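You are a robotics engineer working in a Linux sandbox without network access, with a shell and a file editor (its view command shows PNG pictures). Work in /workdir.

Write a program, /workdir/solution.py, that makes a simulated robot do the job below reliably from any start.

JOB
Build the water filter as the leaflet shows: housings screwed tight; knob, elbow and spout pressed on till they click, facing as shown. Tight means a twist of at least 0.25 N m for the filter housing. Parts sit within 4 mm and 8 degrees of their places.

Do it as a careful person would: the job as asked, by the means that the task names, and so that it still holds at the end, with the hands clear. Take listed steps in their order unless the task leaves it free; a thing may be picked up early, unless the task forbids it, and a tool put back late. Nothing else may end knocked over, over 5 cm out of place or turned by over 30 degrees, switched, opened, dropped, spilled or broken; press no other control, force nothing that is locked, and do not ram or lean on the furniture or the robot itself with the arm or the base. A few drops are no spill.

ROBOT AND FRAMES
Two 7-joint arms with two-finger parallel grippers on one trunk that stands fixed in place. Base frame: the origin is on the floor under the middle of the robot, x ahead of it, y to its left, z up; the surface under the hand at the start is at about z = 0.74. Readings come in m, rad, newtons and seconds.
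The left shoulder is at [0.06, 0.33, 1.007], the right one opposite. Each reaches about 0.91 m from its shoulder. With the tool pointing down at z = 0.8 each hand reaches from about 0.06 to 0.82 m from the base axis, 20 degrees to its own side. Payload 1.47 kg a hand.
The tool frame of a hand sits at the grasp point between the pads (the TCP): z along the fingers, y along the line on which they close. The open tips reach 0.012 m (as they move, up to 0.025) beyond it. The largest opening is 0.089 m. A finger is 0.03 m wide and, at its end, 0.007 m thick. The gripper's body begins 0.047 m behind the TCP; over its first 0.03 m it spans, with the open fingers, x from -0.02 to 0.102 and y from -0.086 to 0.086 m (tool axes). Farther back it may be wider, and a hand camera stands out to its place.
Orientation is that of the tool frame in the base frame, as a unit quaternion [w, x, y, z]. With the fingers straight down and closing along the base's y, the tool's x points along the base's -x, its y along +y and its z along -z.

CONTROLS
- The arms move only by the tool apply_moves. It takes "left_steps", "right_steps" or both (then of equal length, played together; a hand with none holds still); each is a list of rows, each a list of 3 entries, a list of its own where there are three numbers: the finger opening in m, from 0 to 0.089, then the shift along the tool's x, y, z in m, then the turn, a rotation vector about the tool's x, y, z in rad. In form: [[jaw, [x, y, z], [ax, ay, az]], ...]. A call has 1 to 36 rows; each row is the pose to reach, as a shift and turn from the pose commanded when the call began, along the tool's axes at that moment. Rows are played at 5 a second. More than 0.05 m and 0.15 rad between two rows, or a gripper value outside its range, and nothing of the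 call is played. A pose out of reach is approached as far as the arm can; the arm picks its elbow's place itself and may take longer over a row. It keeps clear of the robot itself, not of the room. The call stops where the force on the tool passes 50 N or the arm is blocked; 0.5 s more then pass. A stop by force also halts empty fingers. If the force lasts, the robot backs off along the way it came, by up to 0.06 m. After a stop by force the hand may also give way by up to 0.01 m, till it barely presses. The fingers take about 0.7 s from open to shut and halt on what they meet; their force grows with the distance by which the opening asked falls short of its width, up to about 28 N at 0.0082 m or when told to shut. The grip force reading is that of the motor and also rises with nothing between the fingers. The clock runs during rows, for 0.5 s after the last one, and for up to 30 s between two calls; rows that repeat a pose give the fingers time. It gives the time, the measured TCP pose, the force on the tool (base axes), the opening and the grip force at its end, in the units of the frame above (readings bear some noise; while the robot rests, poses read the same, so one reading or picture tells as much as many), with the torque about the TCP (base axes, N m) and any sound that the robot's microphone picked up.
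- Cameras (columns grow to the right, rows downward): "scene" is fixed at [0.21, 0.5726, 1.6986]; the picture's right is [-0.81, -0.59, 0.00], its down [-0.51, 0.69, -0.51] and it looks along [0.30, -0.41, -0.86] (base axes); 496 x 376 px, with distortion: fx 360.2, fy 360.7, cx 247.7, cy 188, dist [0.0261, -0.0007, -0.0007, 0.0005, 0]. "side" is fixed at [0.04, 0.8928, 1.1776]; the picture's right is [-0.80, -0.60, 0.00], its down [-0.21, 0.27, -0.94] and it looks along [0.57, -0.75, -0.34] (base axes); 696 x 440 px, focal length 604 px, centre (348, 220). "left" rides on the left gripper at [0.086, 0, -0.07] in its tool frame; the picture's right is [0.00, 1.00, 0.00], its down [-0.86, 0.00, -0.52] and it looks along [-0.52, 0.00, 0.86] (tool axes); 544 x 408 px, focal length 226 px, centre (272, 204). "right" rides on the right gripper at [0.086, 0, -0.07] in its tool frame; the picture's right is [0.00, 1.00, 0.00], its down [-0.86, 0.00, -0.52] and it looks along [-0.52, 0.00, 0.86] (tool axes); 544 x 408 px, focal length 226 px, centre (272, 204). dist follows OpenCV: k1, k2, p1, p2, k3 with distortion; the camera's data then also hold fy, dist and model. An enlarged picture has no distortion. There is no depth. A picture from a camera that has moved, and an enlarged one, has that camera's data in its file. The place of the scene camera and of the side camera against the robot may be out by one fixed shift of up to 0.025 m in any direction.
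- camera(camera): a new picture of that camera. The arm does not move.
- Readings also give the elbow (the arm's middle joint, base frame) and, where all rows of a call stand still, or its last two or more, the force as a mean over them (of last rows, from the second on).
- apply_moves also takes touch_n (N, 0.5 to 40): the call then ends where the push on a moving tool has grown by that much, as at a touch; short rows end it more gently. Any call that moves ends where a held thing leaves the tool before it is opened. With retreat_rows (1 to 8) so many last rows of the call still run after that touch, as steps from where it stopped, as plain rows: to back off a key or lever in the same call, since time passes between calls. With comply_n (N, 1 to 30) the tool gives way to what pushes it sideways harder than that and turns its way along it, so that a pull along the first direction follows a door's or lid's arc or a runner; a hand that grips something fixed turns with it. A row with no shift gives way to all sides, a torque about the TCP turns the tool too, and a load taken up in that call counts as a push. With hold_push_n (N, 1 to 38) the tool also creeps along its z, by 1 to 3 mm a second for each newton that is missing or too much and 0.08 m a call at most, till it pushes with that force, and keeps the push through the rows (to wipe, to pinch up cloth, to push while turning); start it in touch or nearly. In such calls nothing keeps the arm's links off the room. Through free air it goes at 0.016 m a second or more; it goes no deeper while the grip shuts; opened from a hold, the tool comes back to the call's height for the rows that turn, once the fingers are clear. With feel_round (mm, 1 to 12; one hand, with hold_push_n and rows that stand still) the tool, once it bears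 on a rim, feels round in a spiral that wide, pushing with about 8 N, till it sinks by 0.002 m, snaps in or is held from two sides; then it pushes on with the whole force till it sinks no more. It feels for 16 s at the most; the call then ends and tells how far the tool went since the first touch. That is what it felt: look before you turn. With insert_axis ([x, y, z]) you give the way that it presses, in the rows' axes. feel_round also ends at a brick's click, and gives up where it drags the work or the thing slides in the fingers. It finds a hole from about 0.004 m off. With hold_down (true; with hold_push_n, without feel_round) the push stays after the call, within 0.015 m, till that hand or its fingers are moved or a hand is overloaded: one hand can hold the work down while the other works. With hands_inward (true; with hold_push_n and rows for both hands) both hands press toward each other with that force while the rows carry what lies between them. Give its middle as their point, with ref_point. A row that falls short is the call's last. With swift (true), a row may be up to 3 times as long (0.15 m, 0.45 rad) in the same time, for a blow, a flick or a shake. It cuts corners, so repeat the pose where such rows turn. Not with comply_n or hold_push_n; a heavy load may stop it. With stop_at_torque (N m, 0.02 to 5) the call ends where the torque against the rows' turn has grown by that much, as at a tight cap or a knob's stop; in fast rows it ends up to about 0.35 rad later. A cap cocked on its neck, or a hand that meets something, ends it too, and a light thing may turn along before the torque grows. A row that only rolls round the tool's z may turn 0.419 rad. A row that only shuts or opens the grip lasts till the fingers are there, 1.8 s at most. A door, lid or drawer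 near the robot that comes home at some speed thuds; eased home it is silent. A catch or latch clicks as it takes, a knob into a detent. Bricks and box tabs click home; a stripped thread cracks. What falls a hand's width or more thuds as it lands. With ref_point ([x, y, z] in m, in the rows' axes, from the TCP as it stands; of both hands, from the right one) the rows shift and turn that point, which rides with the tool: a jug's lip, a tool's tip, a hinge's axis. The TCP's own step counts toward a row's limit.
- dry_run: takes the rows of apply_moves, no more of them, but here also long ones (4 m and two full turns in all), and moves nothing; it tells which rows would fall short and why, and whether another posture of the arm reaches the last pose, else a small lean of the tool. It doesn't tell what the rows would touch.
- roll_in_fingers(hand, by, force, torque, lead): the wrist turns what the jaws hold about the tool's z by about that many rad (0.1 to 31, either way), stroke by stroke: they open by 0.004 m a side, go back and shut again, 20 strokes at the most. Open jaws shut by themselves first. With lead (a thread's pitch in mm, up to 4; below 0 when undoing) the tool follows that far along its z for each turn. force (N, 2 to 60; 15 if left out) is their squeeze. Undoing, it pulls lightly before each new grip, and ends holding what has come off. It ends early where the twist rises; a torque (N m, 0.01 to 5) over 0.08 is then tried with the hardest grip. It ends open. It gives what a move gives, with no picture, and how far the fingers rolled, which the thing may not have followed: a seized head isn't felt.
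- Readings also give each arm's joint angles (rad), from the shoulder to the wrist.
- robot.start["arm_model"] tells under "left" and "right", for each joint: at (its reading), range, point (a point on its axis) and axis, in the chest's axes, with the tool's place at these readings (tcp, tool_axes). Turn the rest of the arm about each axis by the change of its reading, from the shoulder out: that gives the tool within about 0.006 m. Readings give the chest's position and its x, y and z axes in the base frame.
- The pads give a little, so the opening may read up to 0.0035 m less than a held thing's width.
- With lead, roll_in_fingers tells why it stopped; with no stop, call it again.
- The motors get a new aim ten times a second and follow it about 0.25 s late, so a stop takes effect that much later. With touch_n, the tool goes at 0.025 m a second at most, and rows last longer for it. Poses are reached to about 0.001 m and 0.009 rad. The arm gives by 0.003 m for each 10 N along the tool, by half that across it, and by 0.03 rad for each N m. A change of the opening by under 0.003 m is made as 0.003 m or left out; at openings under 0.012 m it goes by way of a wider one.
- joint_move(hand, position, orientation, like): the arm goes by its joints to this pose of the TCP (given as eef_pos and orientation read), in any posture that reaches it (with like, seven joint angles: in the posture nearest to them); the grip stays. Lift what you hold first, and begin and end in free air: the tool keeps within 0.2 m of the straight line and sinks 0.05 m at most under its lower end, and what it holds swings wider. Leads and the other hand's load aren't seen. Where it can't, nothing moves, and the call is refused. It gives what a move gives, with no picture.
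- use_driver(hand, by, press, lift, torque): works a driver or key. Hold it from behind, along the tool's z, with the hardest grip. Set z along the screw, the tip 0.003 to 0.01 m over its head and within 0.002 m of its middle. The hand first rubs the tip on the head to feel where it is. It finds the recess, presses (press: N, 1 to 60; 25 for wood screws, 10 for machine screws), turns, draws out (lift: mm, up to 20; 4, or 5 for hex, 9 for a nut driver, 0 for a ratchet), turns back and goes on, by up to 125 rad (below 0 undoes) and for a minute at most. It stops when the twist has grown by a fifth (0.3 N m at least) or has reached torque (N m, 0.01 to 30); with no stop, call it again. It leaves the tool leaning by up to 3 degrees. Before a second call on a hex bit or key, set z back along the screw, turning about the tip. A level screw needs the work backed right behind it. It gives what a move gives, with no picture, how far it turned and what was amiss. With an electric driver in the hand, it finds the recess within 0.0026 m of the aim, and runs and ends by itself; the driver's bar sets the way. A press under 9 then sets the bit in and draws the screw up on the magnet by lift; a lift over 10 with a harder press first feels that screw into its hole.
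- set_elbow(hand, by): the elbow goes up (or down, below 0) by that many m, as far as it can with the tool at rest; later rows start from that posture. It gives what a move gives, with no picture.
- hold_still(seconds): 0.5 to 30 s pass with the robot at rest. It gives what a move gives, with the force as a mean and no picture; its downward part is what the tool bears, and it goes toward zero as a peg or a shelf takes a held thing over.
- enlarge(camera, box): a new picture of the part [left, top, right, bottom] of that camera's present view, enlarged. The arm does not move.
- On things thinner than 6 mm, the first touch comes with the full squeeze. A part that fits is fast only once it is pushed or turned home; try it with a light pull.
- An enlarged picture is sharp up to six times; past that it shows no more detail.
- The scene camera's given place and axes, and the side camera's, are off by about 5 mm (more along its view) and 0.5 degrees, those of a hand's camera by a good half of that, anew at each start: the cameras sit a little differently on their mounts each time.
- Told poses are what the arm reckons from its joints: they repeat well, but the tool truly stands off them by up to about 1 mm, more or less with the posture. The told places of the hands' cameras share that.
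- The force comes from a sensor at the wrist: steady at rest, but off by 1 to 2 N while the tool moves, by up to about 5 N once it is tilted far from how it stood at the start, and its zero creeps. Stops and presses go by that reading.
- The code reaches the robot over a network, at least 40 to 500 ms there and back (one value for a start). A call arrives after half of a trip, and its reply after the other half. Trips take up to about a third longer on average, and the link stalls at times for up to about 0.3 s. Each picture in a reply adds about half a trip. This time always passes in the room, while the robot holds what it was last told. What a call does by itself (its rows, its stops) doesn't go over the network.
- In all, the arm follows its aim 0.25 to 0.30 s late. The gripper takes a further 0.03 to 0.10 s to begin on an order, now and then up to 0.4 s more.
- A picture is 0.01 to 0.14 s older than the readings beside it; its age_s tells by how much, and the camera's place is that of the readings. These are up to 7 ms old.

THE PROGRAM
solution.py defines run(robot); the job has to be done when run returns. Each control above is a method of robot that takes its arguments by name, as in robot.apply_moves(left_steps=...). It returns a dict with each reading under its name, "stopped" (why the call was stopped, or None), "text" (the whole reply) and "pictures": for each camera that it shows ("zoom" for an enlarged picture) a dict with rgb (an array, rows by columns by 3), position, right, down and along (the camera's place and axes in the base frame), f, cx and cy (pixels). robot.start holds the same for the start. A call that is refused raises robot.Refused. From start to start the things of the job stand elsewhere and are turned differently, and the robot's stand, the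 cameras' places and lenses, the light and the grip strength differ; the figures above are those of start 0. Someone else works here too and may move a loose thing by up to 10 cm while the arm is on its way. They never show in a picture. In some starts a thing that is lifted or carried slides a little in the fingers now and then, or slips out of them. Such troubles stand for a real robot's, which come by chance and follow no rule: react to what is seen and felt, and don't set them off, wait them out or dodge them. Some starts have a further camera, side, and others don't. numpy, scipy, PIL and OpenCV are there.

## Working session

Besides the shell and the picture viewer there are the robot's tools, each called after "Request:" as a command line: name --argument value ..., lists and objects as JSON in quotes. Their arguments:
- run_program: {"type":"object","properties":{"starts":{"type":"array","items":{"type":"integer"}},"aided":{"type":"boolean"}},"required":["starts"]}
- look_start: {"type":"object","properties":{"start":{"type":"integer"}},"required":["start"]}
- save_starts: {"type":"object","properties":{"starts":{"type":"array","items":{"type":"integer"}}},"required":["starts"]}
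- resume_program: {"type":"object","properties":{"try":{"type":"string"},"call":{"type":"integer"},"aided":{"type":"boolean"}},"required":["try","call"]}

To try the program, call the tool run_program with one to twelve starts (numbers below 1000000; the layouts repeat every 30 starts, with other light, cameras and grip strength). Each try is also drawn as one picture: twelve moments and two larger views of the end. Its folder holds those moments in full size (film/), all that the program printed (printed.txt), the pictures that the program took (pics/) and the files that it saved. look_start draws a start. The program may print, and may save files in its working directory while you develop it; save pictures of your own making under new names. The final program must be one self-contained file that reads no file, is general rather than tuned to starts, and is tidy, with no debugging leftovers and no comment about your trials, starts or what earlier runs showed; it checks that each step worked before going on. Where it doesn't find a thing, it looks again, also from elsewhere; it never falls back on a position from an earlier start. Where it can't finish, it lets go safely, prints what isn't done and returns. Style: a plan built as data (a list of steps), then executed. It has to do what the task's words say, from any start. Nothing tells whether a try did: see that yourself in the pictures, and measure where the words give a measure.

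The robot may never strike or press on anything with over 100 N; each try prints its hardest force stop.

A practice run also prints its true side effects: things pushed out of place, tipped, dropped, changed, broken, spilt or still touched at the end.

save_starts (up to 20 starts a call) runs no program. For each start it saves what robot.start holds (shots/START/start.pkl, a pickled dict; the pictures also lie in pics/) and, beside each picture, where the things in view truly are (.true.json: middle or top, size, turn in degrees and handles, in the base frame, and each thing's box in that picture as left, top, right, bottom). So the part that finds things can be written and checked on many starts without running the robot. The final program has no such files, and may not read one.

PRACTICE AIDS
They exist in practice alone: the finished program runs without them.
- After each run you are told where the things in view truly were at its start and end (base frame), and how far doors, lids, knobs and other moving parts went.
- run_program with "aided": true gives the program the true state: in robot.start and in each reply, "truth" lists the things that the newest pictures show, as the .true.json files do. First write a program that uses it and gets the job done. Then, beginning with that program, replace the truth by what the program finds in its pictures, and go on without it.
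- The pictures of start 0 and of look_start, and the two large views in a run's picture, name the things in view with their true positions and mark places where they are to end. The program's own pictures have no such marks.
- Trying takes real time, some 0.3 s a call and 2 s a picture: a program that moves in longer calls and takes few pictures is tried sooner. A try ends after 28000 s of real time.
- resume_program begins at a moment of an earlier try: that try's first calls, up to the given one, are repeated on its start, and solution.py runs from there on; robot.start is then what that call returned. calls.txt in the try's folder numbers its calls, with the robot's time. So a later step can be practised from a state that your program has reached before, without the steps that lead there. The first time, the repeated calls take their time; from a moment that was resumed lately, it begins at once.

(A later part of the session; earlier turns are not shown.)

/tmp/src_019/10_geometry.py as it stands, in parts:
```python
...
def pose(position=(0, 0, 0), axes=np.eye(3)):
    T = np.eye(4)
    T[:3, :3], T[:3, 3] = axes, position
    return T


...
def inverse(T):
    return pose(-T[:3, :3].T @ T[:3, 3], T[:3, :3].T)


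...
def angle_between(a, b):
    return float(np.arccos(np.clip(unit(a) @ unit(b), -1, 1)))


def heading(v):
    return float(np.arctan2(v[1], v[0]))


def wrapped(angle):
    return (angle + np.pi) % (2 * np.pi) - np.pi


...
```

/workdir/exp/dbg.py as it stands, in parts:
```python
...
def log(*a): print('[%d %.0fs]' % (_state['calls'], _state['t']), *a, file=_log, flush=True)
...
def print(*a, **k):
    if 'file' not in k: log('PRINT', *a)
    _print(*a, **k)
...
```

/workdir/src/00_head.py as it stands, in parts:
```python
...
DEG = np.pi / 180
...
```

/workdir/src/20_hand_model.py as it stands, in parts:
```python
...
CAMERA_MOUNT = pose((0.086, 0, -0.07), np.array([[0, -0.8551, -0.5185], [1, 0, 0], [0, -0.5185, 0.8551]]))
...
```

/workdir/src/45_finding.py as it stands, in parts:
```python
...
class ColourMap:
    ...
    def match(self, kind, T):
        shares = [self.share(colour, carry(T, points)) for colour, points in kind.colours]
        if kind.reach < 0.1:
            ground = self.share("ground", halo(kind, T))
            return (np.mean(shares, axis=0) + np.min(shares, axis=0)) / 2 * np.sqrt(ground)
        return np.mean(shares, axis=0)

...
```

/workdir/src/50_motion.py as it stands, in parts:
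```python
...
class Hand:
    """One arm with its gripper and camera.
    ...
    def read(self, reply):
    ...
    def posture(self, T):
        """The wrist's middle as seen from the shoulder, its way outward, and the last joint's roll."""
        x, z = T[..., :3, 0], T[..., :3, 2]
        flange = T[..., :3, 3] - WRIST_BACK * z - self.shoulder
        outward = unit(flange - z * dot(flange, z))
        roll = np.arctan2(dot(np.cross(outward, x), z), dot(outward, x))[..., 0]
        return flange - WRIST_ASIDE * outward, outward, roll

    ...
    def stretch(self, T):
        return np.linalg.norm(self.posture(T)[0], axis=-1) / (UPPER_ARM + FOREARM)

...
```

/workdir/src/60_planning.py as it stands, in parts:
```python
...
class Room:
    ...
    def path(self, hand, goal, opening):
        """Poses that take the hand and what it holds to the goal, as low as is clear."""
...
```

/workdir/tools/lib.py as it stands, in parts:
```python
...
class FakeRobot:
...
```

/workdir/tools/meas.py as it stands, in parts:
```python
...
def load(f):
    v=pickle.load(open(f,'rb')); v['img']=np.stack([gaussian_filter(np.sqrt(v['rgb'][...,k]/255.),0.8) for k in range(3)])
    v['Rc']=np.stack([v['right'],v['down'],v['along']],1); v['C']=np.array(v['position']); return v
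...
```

```bash
cd /workdir; grep -h "left the tool" runs/020_start*/log.txt | cut -c1-220 | head -5; grep -c "left the tool" runs/020_start*/log.txt | tr '\n' ' '; grep -h -B1 "slipped out" runs/020_start*/log.txt | grep -v PRINT | cut -c1-150 | head -20; python3 - <<'E'
import pickle
d=pickle.load(open('/workdir/shots/0/start.pkl','rb')); print([k for k in d]); print(d['arm_model']['left'])
E
```

```text
[111 213s]   . r [ 0.7195 -0.0004  0.8197] w0.0 F [ 0.9 -0.4  1. ] J3 0.3 J7 -0.2 stopped in row 8 (right hand): the held thing left the tool; the commanded pose is now the
[534 1333s]   . l [0.4513 0.2555 0.8667] w0.0 F [ 0.3 -0.7 -0.3] J3 1.4 J7 0.5 stopped in row 13 (left hand): the held thing left the tool; the commanded pose is now the
[179 354s]   . l [0.8258 0.4535 0.8418] w0.0 F [0.3 0.  3.6] J3 -0.1 J7 0.1 stopped in row 8 (left hand): the held thing left the tool; the commanded pose is now the 
[530 1384s]   . r [ 0.4313 -0.2904  0.7953] w0.0 F [-0.4  0.8  0. ] J3 0.8 J7 0.1 stopped in row 7 (right hand): the held thing left the tool; the commanded pose is now the
[776 1928s]   . l [0.4754 0.2816 0.796 ] w18.8 F [1.1 0.1 2.8] J3 2.0 J7 1.8 stopped in row 1 (left hand): the held thing left the tool; the commanded pose is now the 
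runs/020_start10/log.txt:0 runs/020_start11/log.txt:2 runs/020_start12/log.txt:0 runs/020_start13/log.txt:0 runs/020_start14/log.txt:5 runs/020_start15/log.txt:0 runs/020_start16/log.txt:0 runs/020_start17/log.txt:1 runs/020_start18/log.txt:0 runs/020_start19/log.txt:0 runs/020_start30/log.txt:1 runs/020_start34/log.txt:0 [112 214s]   . r [ 0.7195 -0.0004  0.8196] w20.0 F [ 0.7 -0.4  1.1] J3 0.3 J7 -0.2 
--
[535 1334s]   . l [0.4514 0.2558 0.8667] w20.0 F [ 0.2 -0.6 -0.5] J3 1.4 J7 0.5 
--
[180 355s]   . l [0.8255 0.4535 0.8416] w20.0 F [0.7 0.5 1.1] J3 -0.1 J7 0.1 
--
[531 1386s]   . r [ 0.4314 -0.2908  0.7955] w20.0 F [-0.7  0.9  0.8] J3 0.8 J7 0.1 
--
[882 2178s]   . l [0.412  0.1452 0.8471] w20.0 F [-0.7 -0.4 -0.8] J3 0.6 J7 -0.9 
--
[289 540s]   . l [0.7368 0.3448 0.9042] w20.0 F [0.7 0.3 0.6] J3 -0.2 J7 0.5 
['stopped', 'text', 'time', 'left_eef_pos', 'left_orientation', 'left_wrist_force', 'left_wrist_torque', 'left_grip_width', 'left_gripper_force', 'left_joint angles', 'left_elbow', 'right_eef_pos', 'right_orientation', 'right_wrist_force', 'right_wrist_torque', 'right_grip_width', 'right_gripper_force', 'right_joint angles', 'right_elbow', 'chest position', 'chest axes', 'pictures', 'arm_model']
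{'at': [0.63111, -0.45989, -0.28693, 2.215, -0.12846, 1.37096, -2.74558], 'range': [[-3.05433, 3.05433], [-2.02458, 2.05949], [-3.05433, 3.05433], [-0.05236, 3.15905], [-3.05433, 3.05433], [-1.65806, 3.10669], [-3.05433, 3.05433]], 'point': [[0.06, 0.33, 0.0], [0.06, 0.33, 0.0], [-0.045, 0.4067, 0.2625], [0.0002, 0.3921, 0.2849], [0.3275, 0.2652, 0.2926], [0.3275, 0.2652, 0.2926], [0.3977, 0.2357, 0.1956]], 'axis': [[0.0, 0.0, -1.0], [0.59, 0.8074, 0.0], [0.3584, -0.2619, -0.8961], [0.3611, 0.924, -0.1256], [-0.9036, 0.38, 0.1976], [0.3876, 0.9218, 0.0], [-0.0008, 0.0003, 1.0]], 'slides': [False, False, False, False, False, False, False], 'tcp': [0.3978, 0.2357, 0.0458], 'tool_axes': [[-1.0, 0.002, -0.0008], [0.002, 1.0, -0.0003], [0.0008, -0.0003, -1.0]]}
```

```bash
cd /workdir; grep -n -B22 -A10 "\[776 1928s\]" runs/020_start14/log.txt | cut -c1-200; grep -h "left the tool" runs/020_start14/log.txt | cut -c1-150; sed -n 1,3p runs/020_start14/calls.txt | cut -c1-300
```

```text
878-[755 1897s] held v124 inlet elbow True moved [-0.2  0.1  0.1] [-0.2 -1.5  0.2] TRUTH-est [-0.2 -0.4  0.7] tilt 2 yaw -88.0
879-[756 1899s]   . l [0.481  0.2887 0.8427] w39.2 F [1.  0.  2.4] J3 1.7 J7 1.7 
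880-[757 1900s]   . l [0.4824 0.289  0.8464] w39.2 F [ 0.7 -0.1  2. ] J3 1.7 J7 1.7 
881-[758 1903s]   . l [0.4822 0.2891 0.8273] w39.2 F [ 0.6 -0.1  2.9] J3 1.8 J7 1.7 
882-[759 1905s]   . l [0.4822 0.2891 0.819 ] w39.2 F [0.7 0.1 3.3] J3 1.9 J7 1.7 stopped in row 8 (left hand): TOUCH; the commanded pose now lies on the row's line, as far
883-[760 1907s]   . l [0.482  0.2894 0.8188] w39.2 F [0.4 0.2 3.5] J3 1.9 J7 1.7 stopped in row 6 (left hand): TOUCH; the commanded pose now lies on the row's line, as far
884-[761 1913s]   . l [0.4783 0.2856 0.8025] w39.2 F [ 0.7 -0.4  3.6] J3 2.0 J7 1.8 stopped in row 2 (left hand): it sank and bears again, or is held from two sides; the comm the left tool went since 
885-[761 1913s] LOWERED inlet elbow True [-3.7 -3.  -2.8]
886-[762 1914s]   . l [0.4783 0.2857 0.8024] w39.2 F [0.8 0.  5.3] J3 2.0 J7 1.8 
887-[763 1915s]   . l [0.4783 0.2857 0.8023] w39.2 F [ 0.5 -0.2  7.3] J3 2.0 J7 1.8 
888-[764 1916s]   . l [0.4782 0.2857 0.8021] w39.2 F [-0.4 -0.5 10.3] J3 2.0 J7 1.8 
889-[765 1917s]   . l [0.4782 0.2857 0.802 ] w39.2 F [-0.7 -0.7 12.1] J3 2.0 J7 1.8 
890-[766 1918s]   . l [0.4781 0.2855 0.8019] w39.2 F [-1.2 -0.9 13.9] J3 2.0 J7 1.8 
891-[767 1919s]   . l [0.478  0.2855 0.8018] w39.2 F [ 0.6 -0.5 15.3] J3 2.0 J7 1.8 
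892-[768 1920s]   . l [0.4779 0.2854 0.8016] w39.2 F [ 0.2 -0.7 17.1] J3 2.0 J7 1.8 
893-[769 1921s]   . l [0.4778 0.2854 0.8015] w39.2 F [ 0.  -0.8 18.9] J3 2.0 J7 1.8 
894-[770 1922s]   . l [0.4777 0.2854 0.8014] w39.2 F [-0.3 -1.  20.9] J3 2.0 J7 1.8 
895-[771 1923s]   . l [0.4777 0.2855 0.8011] w39.2 F [-0.4 -1.3 22.8] J3 2.0 J7 1.8 
896-[772 1924s]   . l [0.4776 0.2854 0.801 ] w39.2 F [-0.9 -1.5 24.3] J3 2.0 J7 1.8 
897-[773 1925s]   . l [0.4774 0.2853 0.8008] w39.2 F [-0.2 -0.2 27. ] J3 2.0 J7 1.8 
898-[774 1926s]   . l [0.4772 0.2852 0.8005] w39.2 F [-2.5 -1.8 27.2] J3 2.0 J7 1.8 
899-[775 1927s]   . l [0.4769 0.285  0.7993] w39.2 F [ 0.  -0.3 27.3] J3 2.0 J7 1.8 
900:[776 1928s]   . l [0.4754 0.2816 0.796 ] w18.8 F [1.1 0.1 2.8] J3 2.0 J7 1.8 stopped in row 1 (left hand): the held thing left the tool; the commanded pose is now the 
901-[777 1929s]   . l [0.4756 0.2815 0.796 ] w18.8 F [1.  0.1 2.7] J3 2.0 J7 1.8 
902-[778 1930s]   . l [0.4763 0.2818 0.796 ] w48.8 F [ 0.7 -0.1  2.5] J3 2.0 J7 1.8 
903-[779 1935s]   . l [0.4324 0.2744 0.8651] w48.8 F [ 1.  -0.1  2.9] J3 2.6 J7 0.4 
904-[780 1935s] locate v125 inlet elbow  sup 0.42 col 0.13 moved [-4.1  1.   0. ] [0.  0.  1.8] TRUTH-est [  3.9   6.1 -15. ] tilt 90 yaw 164.0
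905-[780 1935s] SIGHT inlet elbow 0.14812287796533322 [0.5094 0.2836 0.774 ] yaw 1.7
906-[780 1935s] PRINT elbow pressed into the i: the inlet elbow does not sit in its place
907-[781 1937s]   . l [0.4245 0.2937 0.8798] w48.8 F [0.8 0.3 2.2] J3 3.0 J7 0.3  left hand out of reach, approached as far as the arm can: row 2 (row 2: the arm would meet the robot's body; short by 
908-[781 1937s] SHORT [-94.5 226.3 170.2] [-2.4  -0.15  2.98  3.09  0.7  -1.09  0.28]
909-[782 1941s]   . l [0.3295 0.5211 1.0503] w48.8 F [-0.4 -0.1 -0.9] J3 0.0 J7 -1.8 
910-[783 1943s]   . l [0.4136 0.3871 0.9755] w88.8 F [1.  0.1 0.6] J3 -0.1 J7 -2.3 
[179 354s]   . l [0.8258 0.4535 0.8418] w0.0 F [0.3 0.  3.6] J3 -0.1 J7 0.1 stopped in row 8 (left hand): the held thing left the tool; the commanded 
[530 1384s]   . r [ 0.4313 -0.2904  0.7953] w0.0 F [-0.4  0.8  0. ] J3 0.8 J7 0.1 stopped in row 7 (right hand): the held thing left the tool; the com
[776 1928s]   . l [0.4754 0.2816 0.796 ] w18.8 F [1.1 0.1 2.8] J3 2.0 J7 1.8 stopped in row 1 (left hand): the held thing left the tool; the commanded
[879 2174s]   . l [0.4041 0.0742 0.7945] w10.8 F [-1.1 -0.4 -0.7] J3 0.6 J7 -1.0 stopped in row 12 (left hand): the held thing left the tool; the comm
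[881 2177s]   . l [0.4122 0.1453 0.8471] w0.0 F [-0.6 -0.3 -0.7] J3 0.6 J7 -0.9 stopped in row 4 (left hand): the held thing left the tool; the comman
1 3.6 s apply_moves
2 5.7 s joint_move
3 9.5 s apply_moves
```

```bash
cd /workdir; cat > /tmp/j3.py <<'E'
exec(open('/workdir/tools/lib.py').read())
import re
rows=[]
for d in sorted(glob.glob('runs/019_start*')+glob.glob('runs/020_start*')):
    if not os.path.isdir(d) or not os.path.exists(d+'/log.txt'): continue
    n=int(d.split('start')[1]); hands={s:Hand(FakeRobot(n),s) for s in ('left','right')}
    J={}
    for l in open(d+'/log.txt'):
        m=re.match(r'\[(\d+) \d+s\]   \. (\w) .* J3 (\S+)',l)
        if m: J[int(m[1])]=float(m[3])
    for f in sorted(glob.glob(d+'/v*.pkl')):
        s=pickle.load(open(f,'rb')); p=s['pic']; h=hands[s['side']]
        T=pose(p['position'],np.stack([p['right'],p['down'],p['along']],1))@inverse(CAMERA_MOUNT)
        j=J.get(s['call'],J.get(s['call']-1))
        if j is None: continue
        w=h.posture(T)[0]
        rows.append((n,int(f[-7:-4]),np.hypot(*w[:2]),w[2],h.stretch(T),angle_between(T[:3,2],-Z)/DEG,j*h.sign,np.degrees(heading(w))*h.sign,np.degrees(wrapped(heading(T[:3,2])-heading(w)))*h.sign))
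r=np.array(rows); print(len(r)); 
print('n view near wz stretch lean J3 wristaz toolaz'); 
for x in r[np.abs(r[:,6])>1.0]: print(x.round(2).tolist())
for lo,hi in ((0,.2),(.2,.25),(.25,.3),(.3,.35),(.35,.45),(.45,1)):
    k=(r[:,2]>=lo)&(r[:,2]<hi); k2=k&(r[:,5]>35); print(lo,hi,k.sum(),np.abs(r[k,6]).mean().round(2),k2.sum(),np.abs(r[k2,6]).mean().round(2))
E
python3 /tmp/j3.py
```

```text
2776
n view near wz stretch lean J3 wristaz toolaz
[10.0, 25.0, 0.42, 0.01, 0.65, 49.29, -1.3, -3.96, -78.68]
[10.0, 28.0, 0.57, 0.06, 0.89, 20.47, 1.1, -31.94, -88.05]
[10.0, 29.0, 0.57, 0.1, 0.89, 26.01, 1.2, -28.48, -90.54]
[10.0, 52.0, 0.39, 0.14, 0.63, 0.23, 1.6, -45.66, 53.02]
[10.0, 53.0, 0.51, 0.21, 0.85, 0.5, 2.3, -26.14, -61.36]
[10.0, 60.0, 0.33, 0.14, 0.55, 0.46, -1.2, -36.75, 95.59]
[10.0, 61.0, 0.5, 0.21, 0.84, 0.88, -2.0, -23.86, 101.6]
[10.0, 67.0, 0.39, -0.03, 0.61, 50.16, 1.2, -53.21, 47.81]
[10.0, 69.0, 0.58, 0.11, 0.91, 10.63, -1.2, -39.44, -133.03]
[10.0, 70.0, 0.58, 0.13, 0.91, 9.97, -1.2, -38.5, -132.53]
[11.0, 58.0, 0.21, -0.03, 0.32, 61.82, -1.2, -78.01, 101.54]
[11.0, 62.0, 0.4, -0.02, 0.62, 61.91, -1.8, -28.84, 115.37]
[11.0, 68.0, 0.51, 0.13, 0.82, 0.46, 2.1, -52.57, 144.09]
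[11.0, 69.0, 0.49, 0.21, 0.83, 0.5, 2.4, -20.2, -160.52]
[11.0, 71.0, 0.24, -0.03, 0.37, 49.88, -1.6, -59.87, 45.24]
[11.0, 77.0, 0.52, -0.05, 0.8, 60.14, 1.1, -63.53, 53.96]
[12.0, 36.0, 0.39, -0.05, 0.61, 59.75, 2.0, -43.55, 42.8]
[12.0, 37.0, 0.37, -0.02, 0.57, 60.58, 1.8, -50.89, 52.88]
[12.0, 38.0, 0.25, 0.11, 0.42, 10.09, 1.2, -43.73, 73.84]
[12.0, 39.0, 0.58, 0.11, 0.91, 10.08, 2.3, -35.71, -56.15]
[12.0, 40.0, 0.57, 0.14, 0.91, 10.9, 2.3, -34.97, -55.61]
[13.0, 20.0, 0.49, 0.08, 0.76, 0.49, 1.1, -11.6, -77.5]
[13.0, 21.0, 0.47, 0.12, 0.75, 3.1, 1.2, -12.89, 25.85]
[13.0, 61.0, 0.37, -0.02, 0.57, 50.14, -1.2, -33.85, -71.11]
[13.0, 65.0, 0.33, 0.01, 0.51, 50.03, -1.2, 2.43, -107.61]
[13.0, 66.0, 0.33, 0.14, 0.55, 0.34, -1.3, -28.63, -53.13]
[13.0, 67.0, 0.58, 0.21, 0.95, 0.68, -2.0, -35.8, 154.87]
[13.0, 69.0, 0.44, 0.07, 0.69, 9.94, 1.1, -36.29, 65.74]
[13.0, 74.0, 0.59, 0.08, 0.92, 0.09, 2.2, -40.4, -128.17]
[13.0, 86.0, 0.59, 0.08, 0.92, 0.28, 1.9, -40.43, 82.01]
[15.0, 61.0, 0.41, 0.04, 0.64, 1.92, -1.2, -43.48, 94.59]
[16.0, 17.0, 0.31, 0.13, 0.52, 27.42, 1.1, -35.21, 27.18]
[16.0, 21.0, 0.5, 0.12, 0.79, 1.14, 1.1, -15.99, -32.65]
[16.0, 28.0, 0.42, 0.01, 0.65, 48.88, 1.2, -6.15, -76.74]
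[16.0, 48.0, 0.36, 0.1, 0.57, 31.91, -1.3, -29.67, 17.05]
[16.0, 53.0, 0.44, 0.07, 0.69, 29.75, 1.3, -29.47, -120.07]
[16.0, 54.0, 0.39, 0.14, 0.64, 0.26, 1.6, -45.34, -96.9]
[16.0, 55.0, 0.48, 0.21, 0.8, 0.34, 2.2, -16.62, -99.38]
[16.0, 66.0, 0.26, -0.02, 0.4, 40.07, -1.6, -18.09, 32.48]
[16.0, 67.0, 0.45, -0.04, 0.69, 50.02, -1.5, -54.77, 33.96]
[17.0, 20.0, 0.49, 0.08, 0.76, 0.19, 1.1, -11.82, -81.4]
[17.0, 21.0, 0.49, 0.12, 0.77, 0.82, 1.2, -11.76, -21.68]
[17.0, 34.0, 0.44, 0.01, 0.68, 48.08, -1.3, -12.13, -72.77]
[17.0, 57.0, 0.48, 0.07, 0.75, 30.17, 1.1, -36.21, -113.23]
[17.0, 58.0, 0.45, 0.14, 0.72, 0.13, 1.7, -51.17, 167.44]
[17.0, 59.0, 0.49, 0.21, 0.82, 0.29, 2.2, -20.09, -82.55]
[17.0, 62.0, 0.32, 0.14, 0.53, 0.18, -1.1, -24.72, -89.11]
[17.0, 63.0, 0.58, 0.21, 0.95, 0.49, -2.2, -35.56, -127.29]
[17.0, 65.0, 0.44, 0.07, 0.69, 10.04, 1.3, -36.1, 67.6]
[17.0, 66.0, 0.55, -0.04, 0.85, 50.04, 2.1, -42.86, 42.23]
[17.0, 67.0, 0.37, 0.04, 0.57, 39.99, 2.0, 11.49, -96.16]
[17.0, 68.0, 0.27, 0.06, 0.43, 29.88, 1.3, -22.61, 37.34]
[17.0, 69.0, 0.39, 0.06, 0.61, 30.06, 1.3, 5.98, -96.4]
[17.0, 70.0, 0.39, 0.09, 0.62, 30.03, 1.4, 8.66, -99.67]
[18.0, 22.0, 0.4, 0.01, 0.62, 51.27, 1.4, 15.82, -91.25]
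[18.0, 30.0, 0.42, 0.01, 0.66, 48.8, 1.3, -6.1, -77.24]
[18.0, 32.0, 0.43, 0.01, 0.66, 48.89, 1.4, -6.28, -77.0]
[18.0, 34.0, 0.43, 0.01, 0.66, 49.05, 1.1, -6.07, -77.29]
[18.0, 36.0, 0.4, 0.12, 0.65, 0.14, 1.3, 4.24, -146.71]
[18.0, 37.0, 0.48, 0.12, 0.77, 0.56, 1.1, -16.9, -165.05]
[18.0, 38.0, 0.48, 0.15, 0.77, 0.19, 1.1, -16.91, -64.37]
[18.0, 59.0, 0.23, -0.08, 0.37, 60.33, -1.1, -49.85, -24.94]
[18.0, 62.0, 0.35, 0.08, 0.55, 31.89, -1.6, -78.03, 136.13]
[18.0, 64.0, 0.32, 0.14, 0.53, 0.21, 1.1, -50.15, -56.78]
[18.0, 68.0, 0.27, -0.1, 0.45, 61.64, 1.8, -54.75, 4.46]
[18.0, 69.0, 0.55, 0.06, 0.86, 30.03, 2.5, -42.29, -108.18]
[18.0, 71.0, 0.55, 0.21, 0.9, 0.53, -2.0, -31.94, 107.51]
[19.0, 52.0, 0.37, 0.14, 0.61, 0.3, 1.5, -44.01, -78.58]
[19.0, 53.0, 0.49, 0.21, 0.82, 0.43, 2.2, -21.5, 5.03]
[19.0, 57.0, 0.57, 0.21, 0.93, 0.21, -2.0, -34.43, -121.1]
[19.0, 61.0, 0.53, 0.21, 0.87, 0.21, -2.0, -27.87, 134.08]
[30.0, 33.0, 0.45, 0.01, 0.7, 47.63, -1.4, -15.91, -69.94]
[30.0, 38.0, 0.42, 0.01, 0.65, 49.09, 1.3, -6.23, -76.29]
[34.0, 22.0, 0.47, 0.01, 0.72, 47.27, -1.3, -19.49, -67.55]
[34.0, 51.0, 0.24, -0.02, 0.36, 49.96, -2.7, -63.1, 63.04]
[10.0, 29.0, 0.57, 0.06, 0.89, 20.36, 1.1, -31.88, -87.48]
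[10.0, 30.0, 0.56, 0.09, 0.88, 29.89, 1.2, -26.8, -89.23]
[10.0, 55.0, 0.39, 0.14, 0.63, 0.1, 1.3, -45.34, 8.03]
[10.0, 65.0, 0.33, 0.14, 0.55, 0.28, -1.3, -36.44, 117.69]
[10.0, 66.0, 0.5, 0.21, 0.84, 0.42, -1.2, -23.45, 10.51]
[10.0, 73.0, 0.22, -0.03, 0.34, 40.01, -1.1, -41.6, -8.26]
[10.0, 74.0, 0.4, -0.02, 0.62, 49.7, 1.1, -53.85, 50.49]
[10.0, 76.0, 0.58, 0.11, 0.91, 9.9, -1.2, -39.61, -130.94]
[10.0, 77.0, 0.57, 0.14, 0.91, 8.97, -1.2, -39.19, -122.63]
[11.0, 63.0, 0.4, -0.03, 0.62, 61.82, -1.8, -28.82, 115.28]
[11.0, 64.0, 0.47, 0.09, 0.74, 29.66, -2.4, -29.06, 179.23]
[11.0, 65.0, 0.51, 0.14, 0.81, 0.1, 1.9, -52.66, 9.08]
[11.0, 66.0, 0.49, 0.21, 0.82, 0.34, 2.2, -20.4, 21.17]
[11.0, 69.0, 0.24, -0.03, 0.37, 49.94, -1.5, -59.23, 44.22]
[11.0, 82.0, 0.42, 0.14, 0.68, 10.27, 1.6, -16.24, 143.78]
[11.0, 104.0, 0.34, 0.08, 0.53, 21.96, 1.7, -24.76, -0.35]
[11.0, 126.0, 0.41, 0.08, 0.65, 29.76, 1.8, -35.06, -164.52]
[11.0, 135.0, 0.22, -0.03, 0.34, 40.08, -1.5, -41.59, -8.38]
[11.0, 136.0, 0.43, -0.04, 0.67, 47.42, -1.9, -56.06, 30.09]
[11.0, 141.0, 0.44, 0.06, 0.68, 29.92, 2.1, -62.78, 112.95]
[11.0, 142.0, 0.26, -0.04, 0.41, 60.01, 2.4, 11.4, -67.1]
[11.0, 146.0, 0.34, 0.08, 0.53, 21.94, 1.1, -25.01, 0.78]
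[12.0, 19.0, 0.4, 0.2, 0.69, 25.19, -1.6, -10.72, -122.26]
[12.0, 63.0, 0.39, 0.14, 0.63, 0.16, 1.5, -45.37, -79.39]
[12.0, 64.0, 0.51, 0.21, 0.86, 0.1, 2.3, -26.14, -91.53]
[12.0, 72.0, 0.25, -0.04, 0.39, 59.91, 1.9, -2.97, -86.77]
[12.0, 73.0, 0.33, 0.14, 0.55, 0.21, -1.3, -36.33, -150.8]
[12.0, 74.0, 0.5, 0.21, 0.84, 0.38, -1.7, -23.2, -136.73]
[12.0, 84.0, 0.47, 0.11, 0.75, 9.87, 1.4, -24.46, -147.84]
[12.0, 85.0, 0.47, 0.14, 0.76, 9.07, 1.4, -24.16, -144.42]
[13.0, 63.0, 0.37, -0.01, 0.57, 49.86, -1.2, -34.05, -71.39]
[13.0, 68.0, 0.34, 0.01, 0.52, 49.87, -1.2, 2.51, -107.95]
[13.0, 69.0, 0.33, 0.14, 0.55, 0.38, -1.3, -28.94, 152.96]
[13.0, 70.0, 0.58, 0.21, 0.94, 0.32, -2.2, -35.54, -149.56]
[13.0, 72.0, 0.44, 0.08, 0.69, 10.21, 1.9, -36.64, -110.88]
[13.0, 73.0, 0.44, 0.07, 0.69, 9.46, 2.3, -35.96, 65.24]
[13.0, 77.0, 0.28, 0.0, 0.44, 39.78, 1.8, -64.63, 64.93]
[13.0, 78.0, 0.26, -0.01, 0.4, 40.85, 2.6, -5.27, -55.8]
[13.0, 115.0, 0.26, 0.02, 0.4, 39.76, 1.6, -80.29, 80.42]
[13.0, 116.0, 0.21, -0.03, 0.33, 49.95, 1.5, -20.57, 31.51]
[13.0, 117.0, 0.21, -0.03, 0.34, 48.57, 1.5, -20.45, 31.82]
[13.0, 118.0, 0.17, -0.02, 0.27, 52.09, 1.4, -26.33, 35.68]
[14.0, 68.0, 0.38, 0.04, 0.59, 1.42, 1.1, -44.4, 98.31]
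[14.0, 69.0, 0.15, -0.1, 0.28, 61.77, 1.9, -54.34, 4.4]
[14.0, 70.0, 0.58, 0.1, 0.91, 21.9, -2.0, -56.02, 81.89]
[14.0, 71.0, 0.15, -0.1, 0.27, 61.73, 1.9, -54.36, 4.56]
[14.0, 76.0, 0.15, -0.1, 0.28, 61.79, 1.9, -52.54, 4.24]
[14.0, 77.0, 0.58, 0.1, 0.91, 22.15, -2.0, -56.04, 82.32]
[14.0, 78.0, 0.15, -0.1, 0.27, 61.64, 1.9, -52.93, 4.41]
[14.0, 79.0, 0.4, 0.04, 0.62, 30.12, 1.5, -40.77, -64.1]
[14.0, 90.0, 0.32, 0.07, 0.5, 22.22, 1.4, -19.51, -0.74]
[14.0, 95.0, 0.32, 0.07, 0.51, 21.85, 1.4, -19.49, 0.04]
[14.0, 98.0, 0.27, -0.07, 0.42, 49.69, 1.9, -49.64, -0.5]
[14.0, 100.0, 0.22, 0.02, 0.34, 40.09, 1.1, -17.0, 31.82]
[14.0, 106.0, 0.39, 0.04, 0.61, 40.05, 1.2, 17.58, -106.92]
[14.0, 107.0, 0.39, 0.04, 0.61, 38.8, 1.1, 17.15, -106.88]
[14.0, 108.0, 0.4, 0.06, 0.63, 43.88, 1.2, 23.18, -108.97]
[14.0, 123.0, 0.19, -0.07, 0.31, 59.61, 1.7, -6.45, 17.47]
[14.0, 124.0, 0.19, -0.07, 0.31, 59.96, 1.7, -7.1, 19.34]
[14.0, 125.0, 0.14, -0.05, 0.22, 64.48, 2.6, -10.47, 20.85]
[14.0, 133.0, 0.3, 0.08, 0.48, 30.01, 1.3, -25.21, 71.74]
[14.0, 134.0, 0.38, 0.07, 0.59, 30.0, 1.8, 12.41, -100.44]
[14.0, 135.0, 0.37, 0.1, 0.58, 28.36, 1.6, 14.69, -98.95]
[15.0, 88.0, 0.22, -0.05, 0.36, 60.19, -1.1, -8.69, -66.36]
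[15.0, 114.0, 0.58, -0.03, 0.89, 49.95, 1.1, -61.05, 48.56]
[15.0, 115.0, 0.56, 0.01, 0.86, 48.75, 1.1, -64.11, 52.77]
[16.0, 17.0, 0.31, 0.13, 0.52, 27.41, 1.1, -35.52, 28.14]
[16.0, 35.0, 0.4, 0.06, 0.62, 30.46, -1.2, -28.35, 57.36]
[16.0, 36.0, 0.39, 0.09, 0.62, 30.15, -1.3, -30.7, 60.53]
[16.0, 56.0, 0.42, 0.05, 0.66, 40.26, -1.1, -41.53, 42.13]
[16.0, 74.0, 0.42, 0.05, 0.65, 40.08, -1.1, -41.36, 41.58]
[16.0, 92.0, 0.42, 0.05, 0.65, 40.11, -1.1, -41.26, 41.65]
[16.0, 110.0, 0.42, 0.05, 0.65, 40.03, -1.1, -41.26, 41.49]
[16.0, 146.0, 0.42, 0.05, 0.65, 40.34, -1.1, -41.01, 40.49]
[16.0, 147.0, 0.39, 0.07, 0.6, 46.31, -1.4, -44.98, 44.63]
[16.0, 150.0, 0.44, 0.07, 0.69, 29.77, 1.1, -29.35, -120.09]
[16.0, 151.0, 0.39, 0.13, 0.64, 0.27, 1.6, -45.27, 151.93]
[16.0, 152.0, 0.48, 0.21, 0.81, 0.32, 2.2, -16.8, -150.82]
[16.0, 159.0, 0.54, -0.06, 0.84, 61.76, 1.2, -49.53, -58.72]
[16.0, 161.0, 0.3, 0.14, 0.5, 0.37, -1.1, -23.83, -8.18]
[16.0, 162.0, 0.55, 0.21, 0.9, 0.39, -1.8, -31.89, 43.22]
[17.0, 56.0, 0.19, -0.1, 0.34, 61.72, 1.6, -50.95, 0.05]
[17.0, 57.0, 0.24, -0.08, 0.4, 55.56, 1.8, -54.26, -0.58]
[17.0, 67.0, 0.33, 0.04, 0.51, 41.94, -1.6, -73.69, 114.4]
[17.0, 75.0, 0.55, -0.04, 0.85, 50.01, 2.1, -43.11, 42.28]
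[17.0, 76.0, 0.37, 0.04, 0.57, 39.76, 1.2, 11.51, -96.43]
[17.0, 77.0, 0.27, 0.06, 0.43, 29.83, 1.3, -22.07, 36.9]
[17.0, 78.0, 0.39, 0.06, 0.61, 30.14, 1.4, 6.17, -96.52]
[17.0, 79.0, 0.39, 0.09, 0.62, 30.28, 1.5, 8.84, -98.7]
[18.0, 17.0, 0.31, 0.13, 0.52, 27.68, 1.1, -35.47, 27.64]
[18.0, 27.0, 0.52, 0.1, 0.82, 21.93, -1.2, -23.28, -84.07]
[18.0, 31.0, 0.47, 0.1, 0.74, 22.27, 1.2, -13.96, -85.58]
[19.0, 29.0, 0.44, 0.01, 0.67, 48.3, -1.3, -10.32, -73.92]
[19.0, 31.0, 0.5, 0.1, 0.78, 22.32, -1.1, -18.69, -85.58]
[19.0, 35.0, 0.41, 0.01, 0.63, 49.78, -1.3, 0.27, -81.07]
[19.0, 37.0, 0.41, 0.01, 0.64, 49.81, -1.4, 0.42, -82.03]
[19.0, 39.0, 0.41, 0.01, 0.63, 49.41, -1.3, 0.03, -80.71]
[19.0, 41.0, 0.5, 0.1, 0.78, 22.11, -1.2, -18.79, -84.26]
[19.0, 65.0, 0.38, 0.14, 0.62, 0.26, 1.5, -44.14, 117.0]
[19.0, 66.0, 0.49, 0.21, 0.83, 0.22, 2.3, -21.35, -37.91]
[19.0, 71.0, 0.57, 0.21, 0.93, 0.2, -2.0, -34.41, -131.68]
[19.0, 76.0, 0.53, 0.21, 0.87, 0.24, -2.0, -27.95, 141.05]
[30.0, 27.0, 0.46, 0.01, 0.7, 47.71, -1.4, -15.78, -70.44]
[30.0, 29.0, 0.46, 0.01, 0.71, 47.53, -1.3, -15.74, -71.02]
[30.0, 31.0, 0.47, 0.1, 0.74, 22.14, 1.3, -14.1, -84.52]
[30.0, 35.0, 0.42, 0.01, 0.65, 48.76, 1.3, -6.27, -76.35]
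[34.0, 23.0, 0.49, 0.1, 0.77, 22.09, -1.2, -18.77, -83.54]
[34.0, 54.0, 0.24, -0.02, 0.37, 49.86, -1.8, -63.1, 63.33]
[34.0, 73.0, 0.31, 0.07, 0.5, 29.49, 1.3, -36.45, 50.47]
[34.0, 74.0, 0.39, 0.06, 0.61, 29.98, 2.0, -6.97, -85.15]
[34.0, 75.0, 0.39, 0.09, 0.61, 29.34, 1.9, -4.47, -86.74]
0 0.2 28 0.85 23 0.96
0.2 0.25 91 0.61 30 0.99
0.25 0.3 201 0.36 26 0.8
0.3 0.35 182 0.51 16 0.58
0.35 0.45 738 0.42 79 0.72
0.45 1 1536 0.41 79 0.42
```

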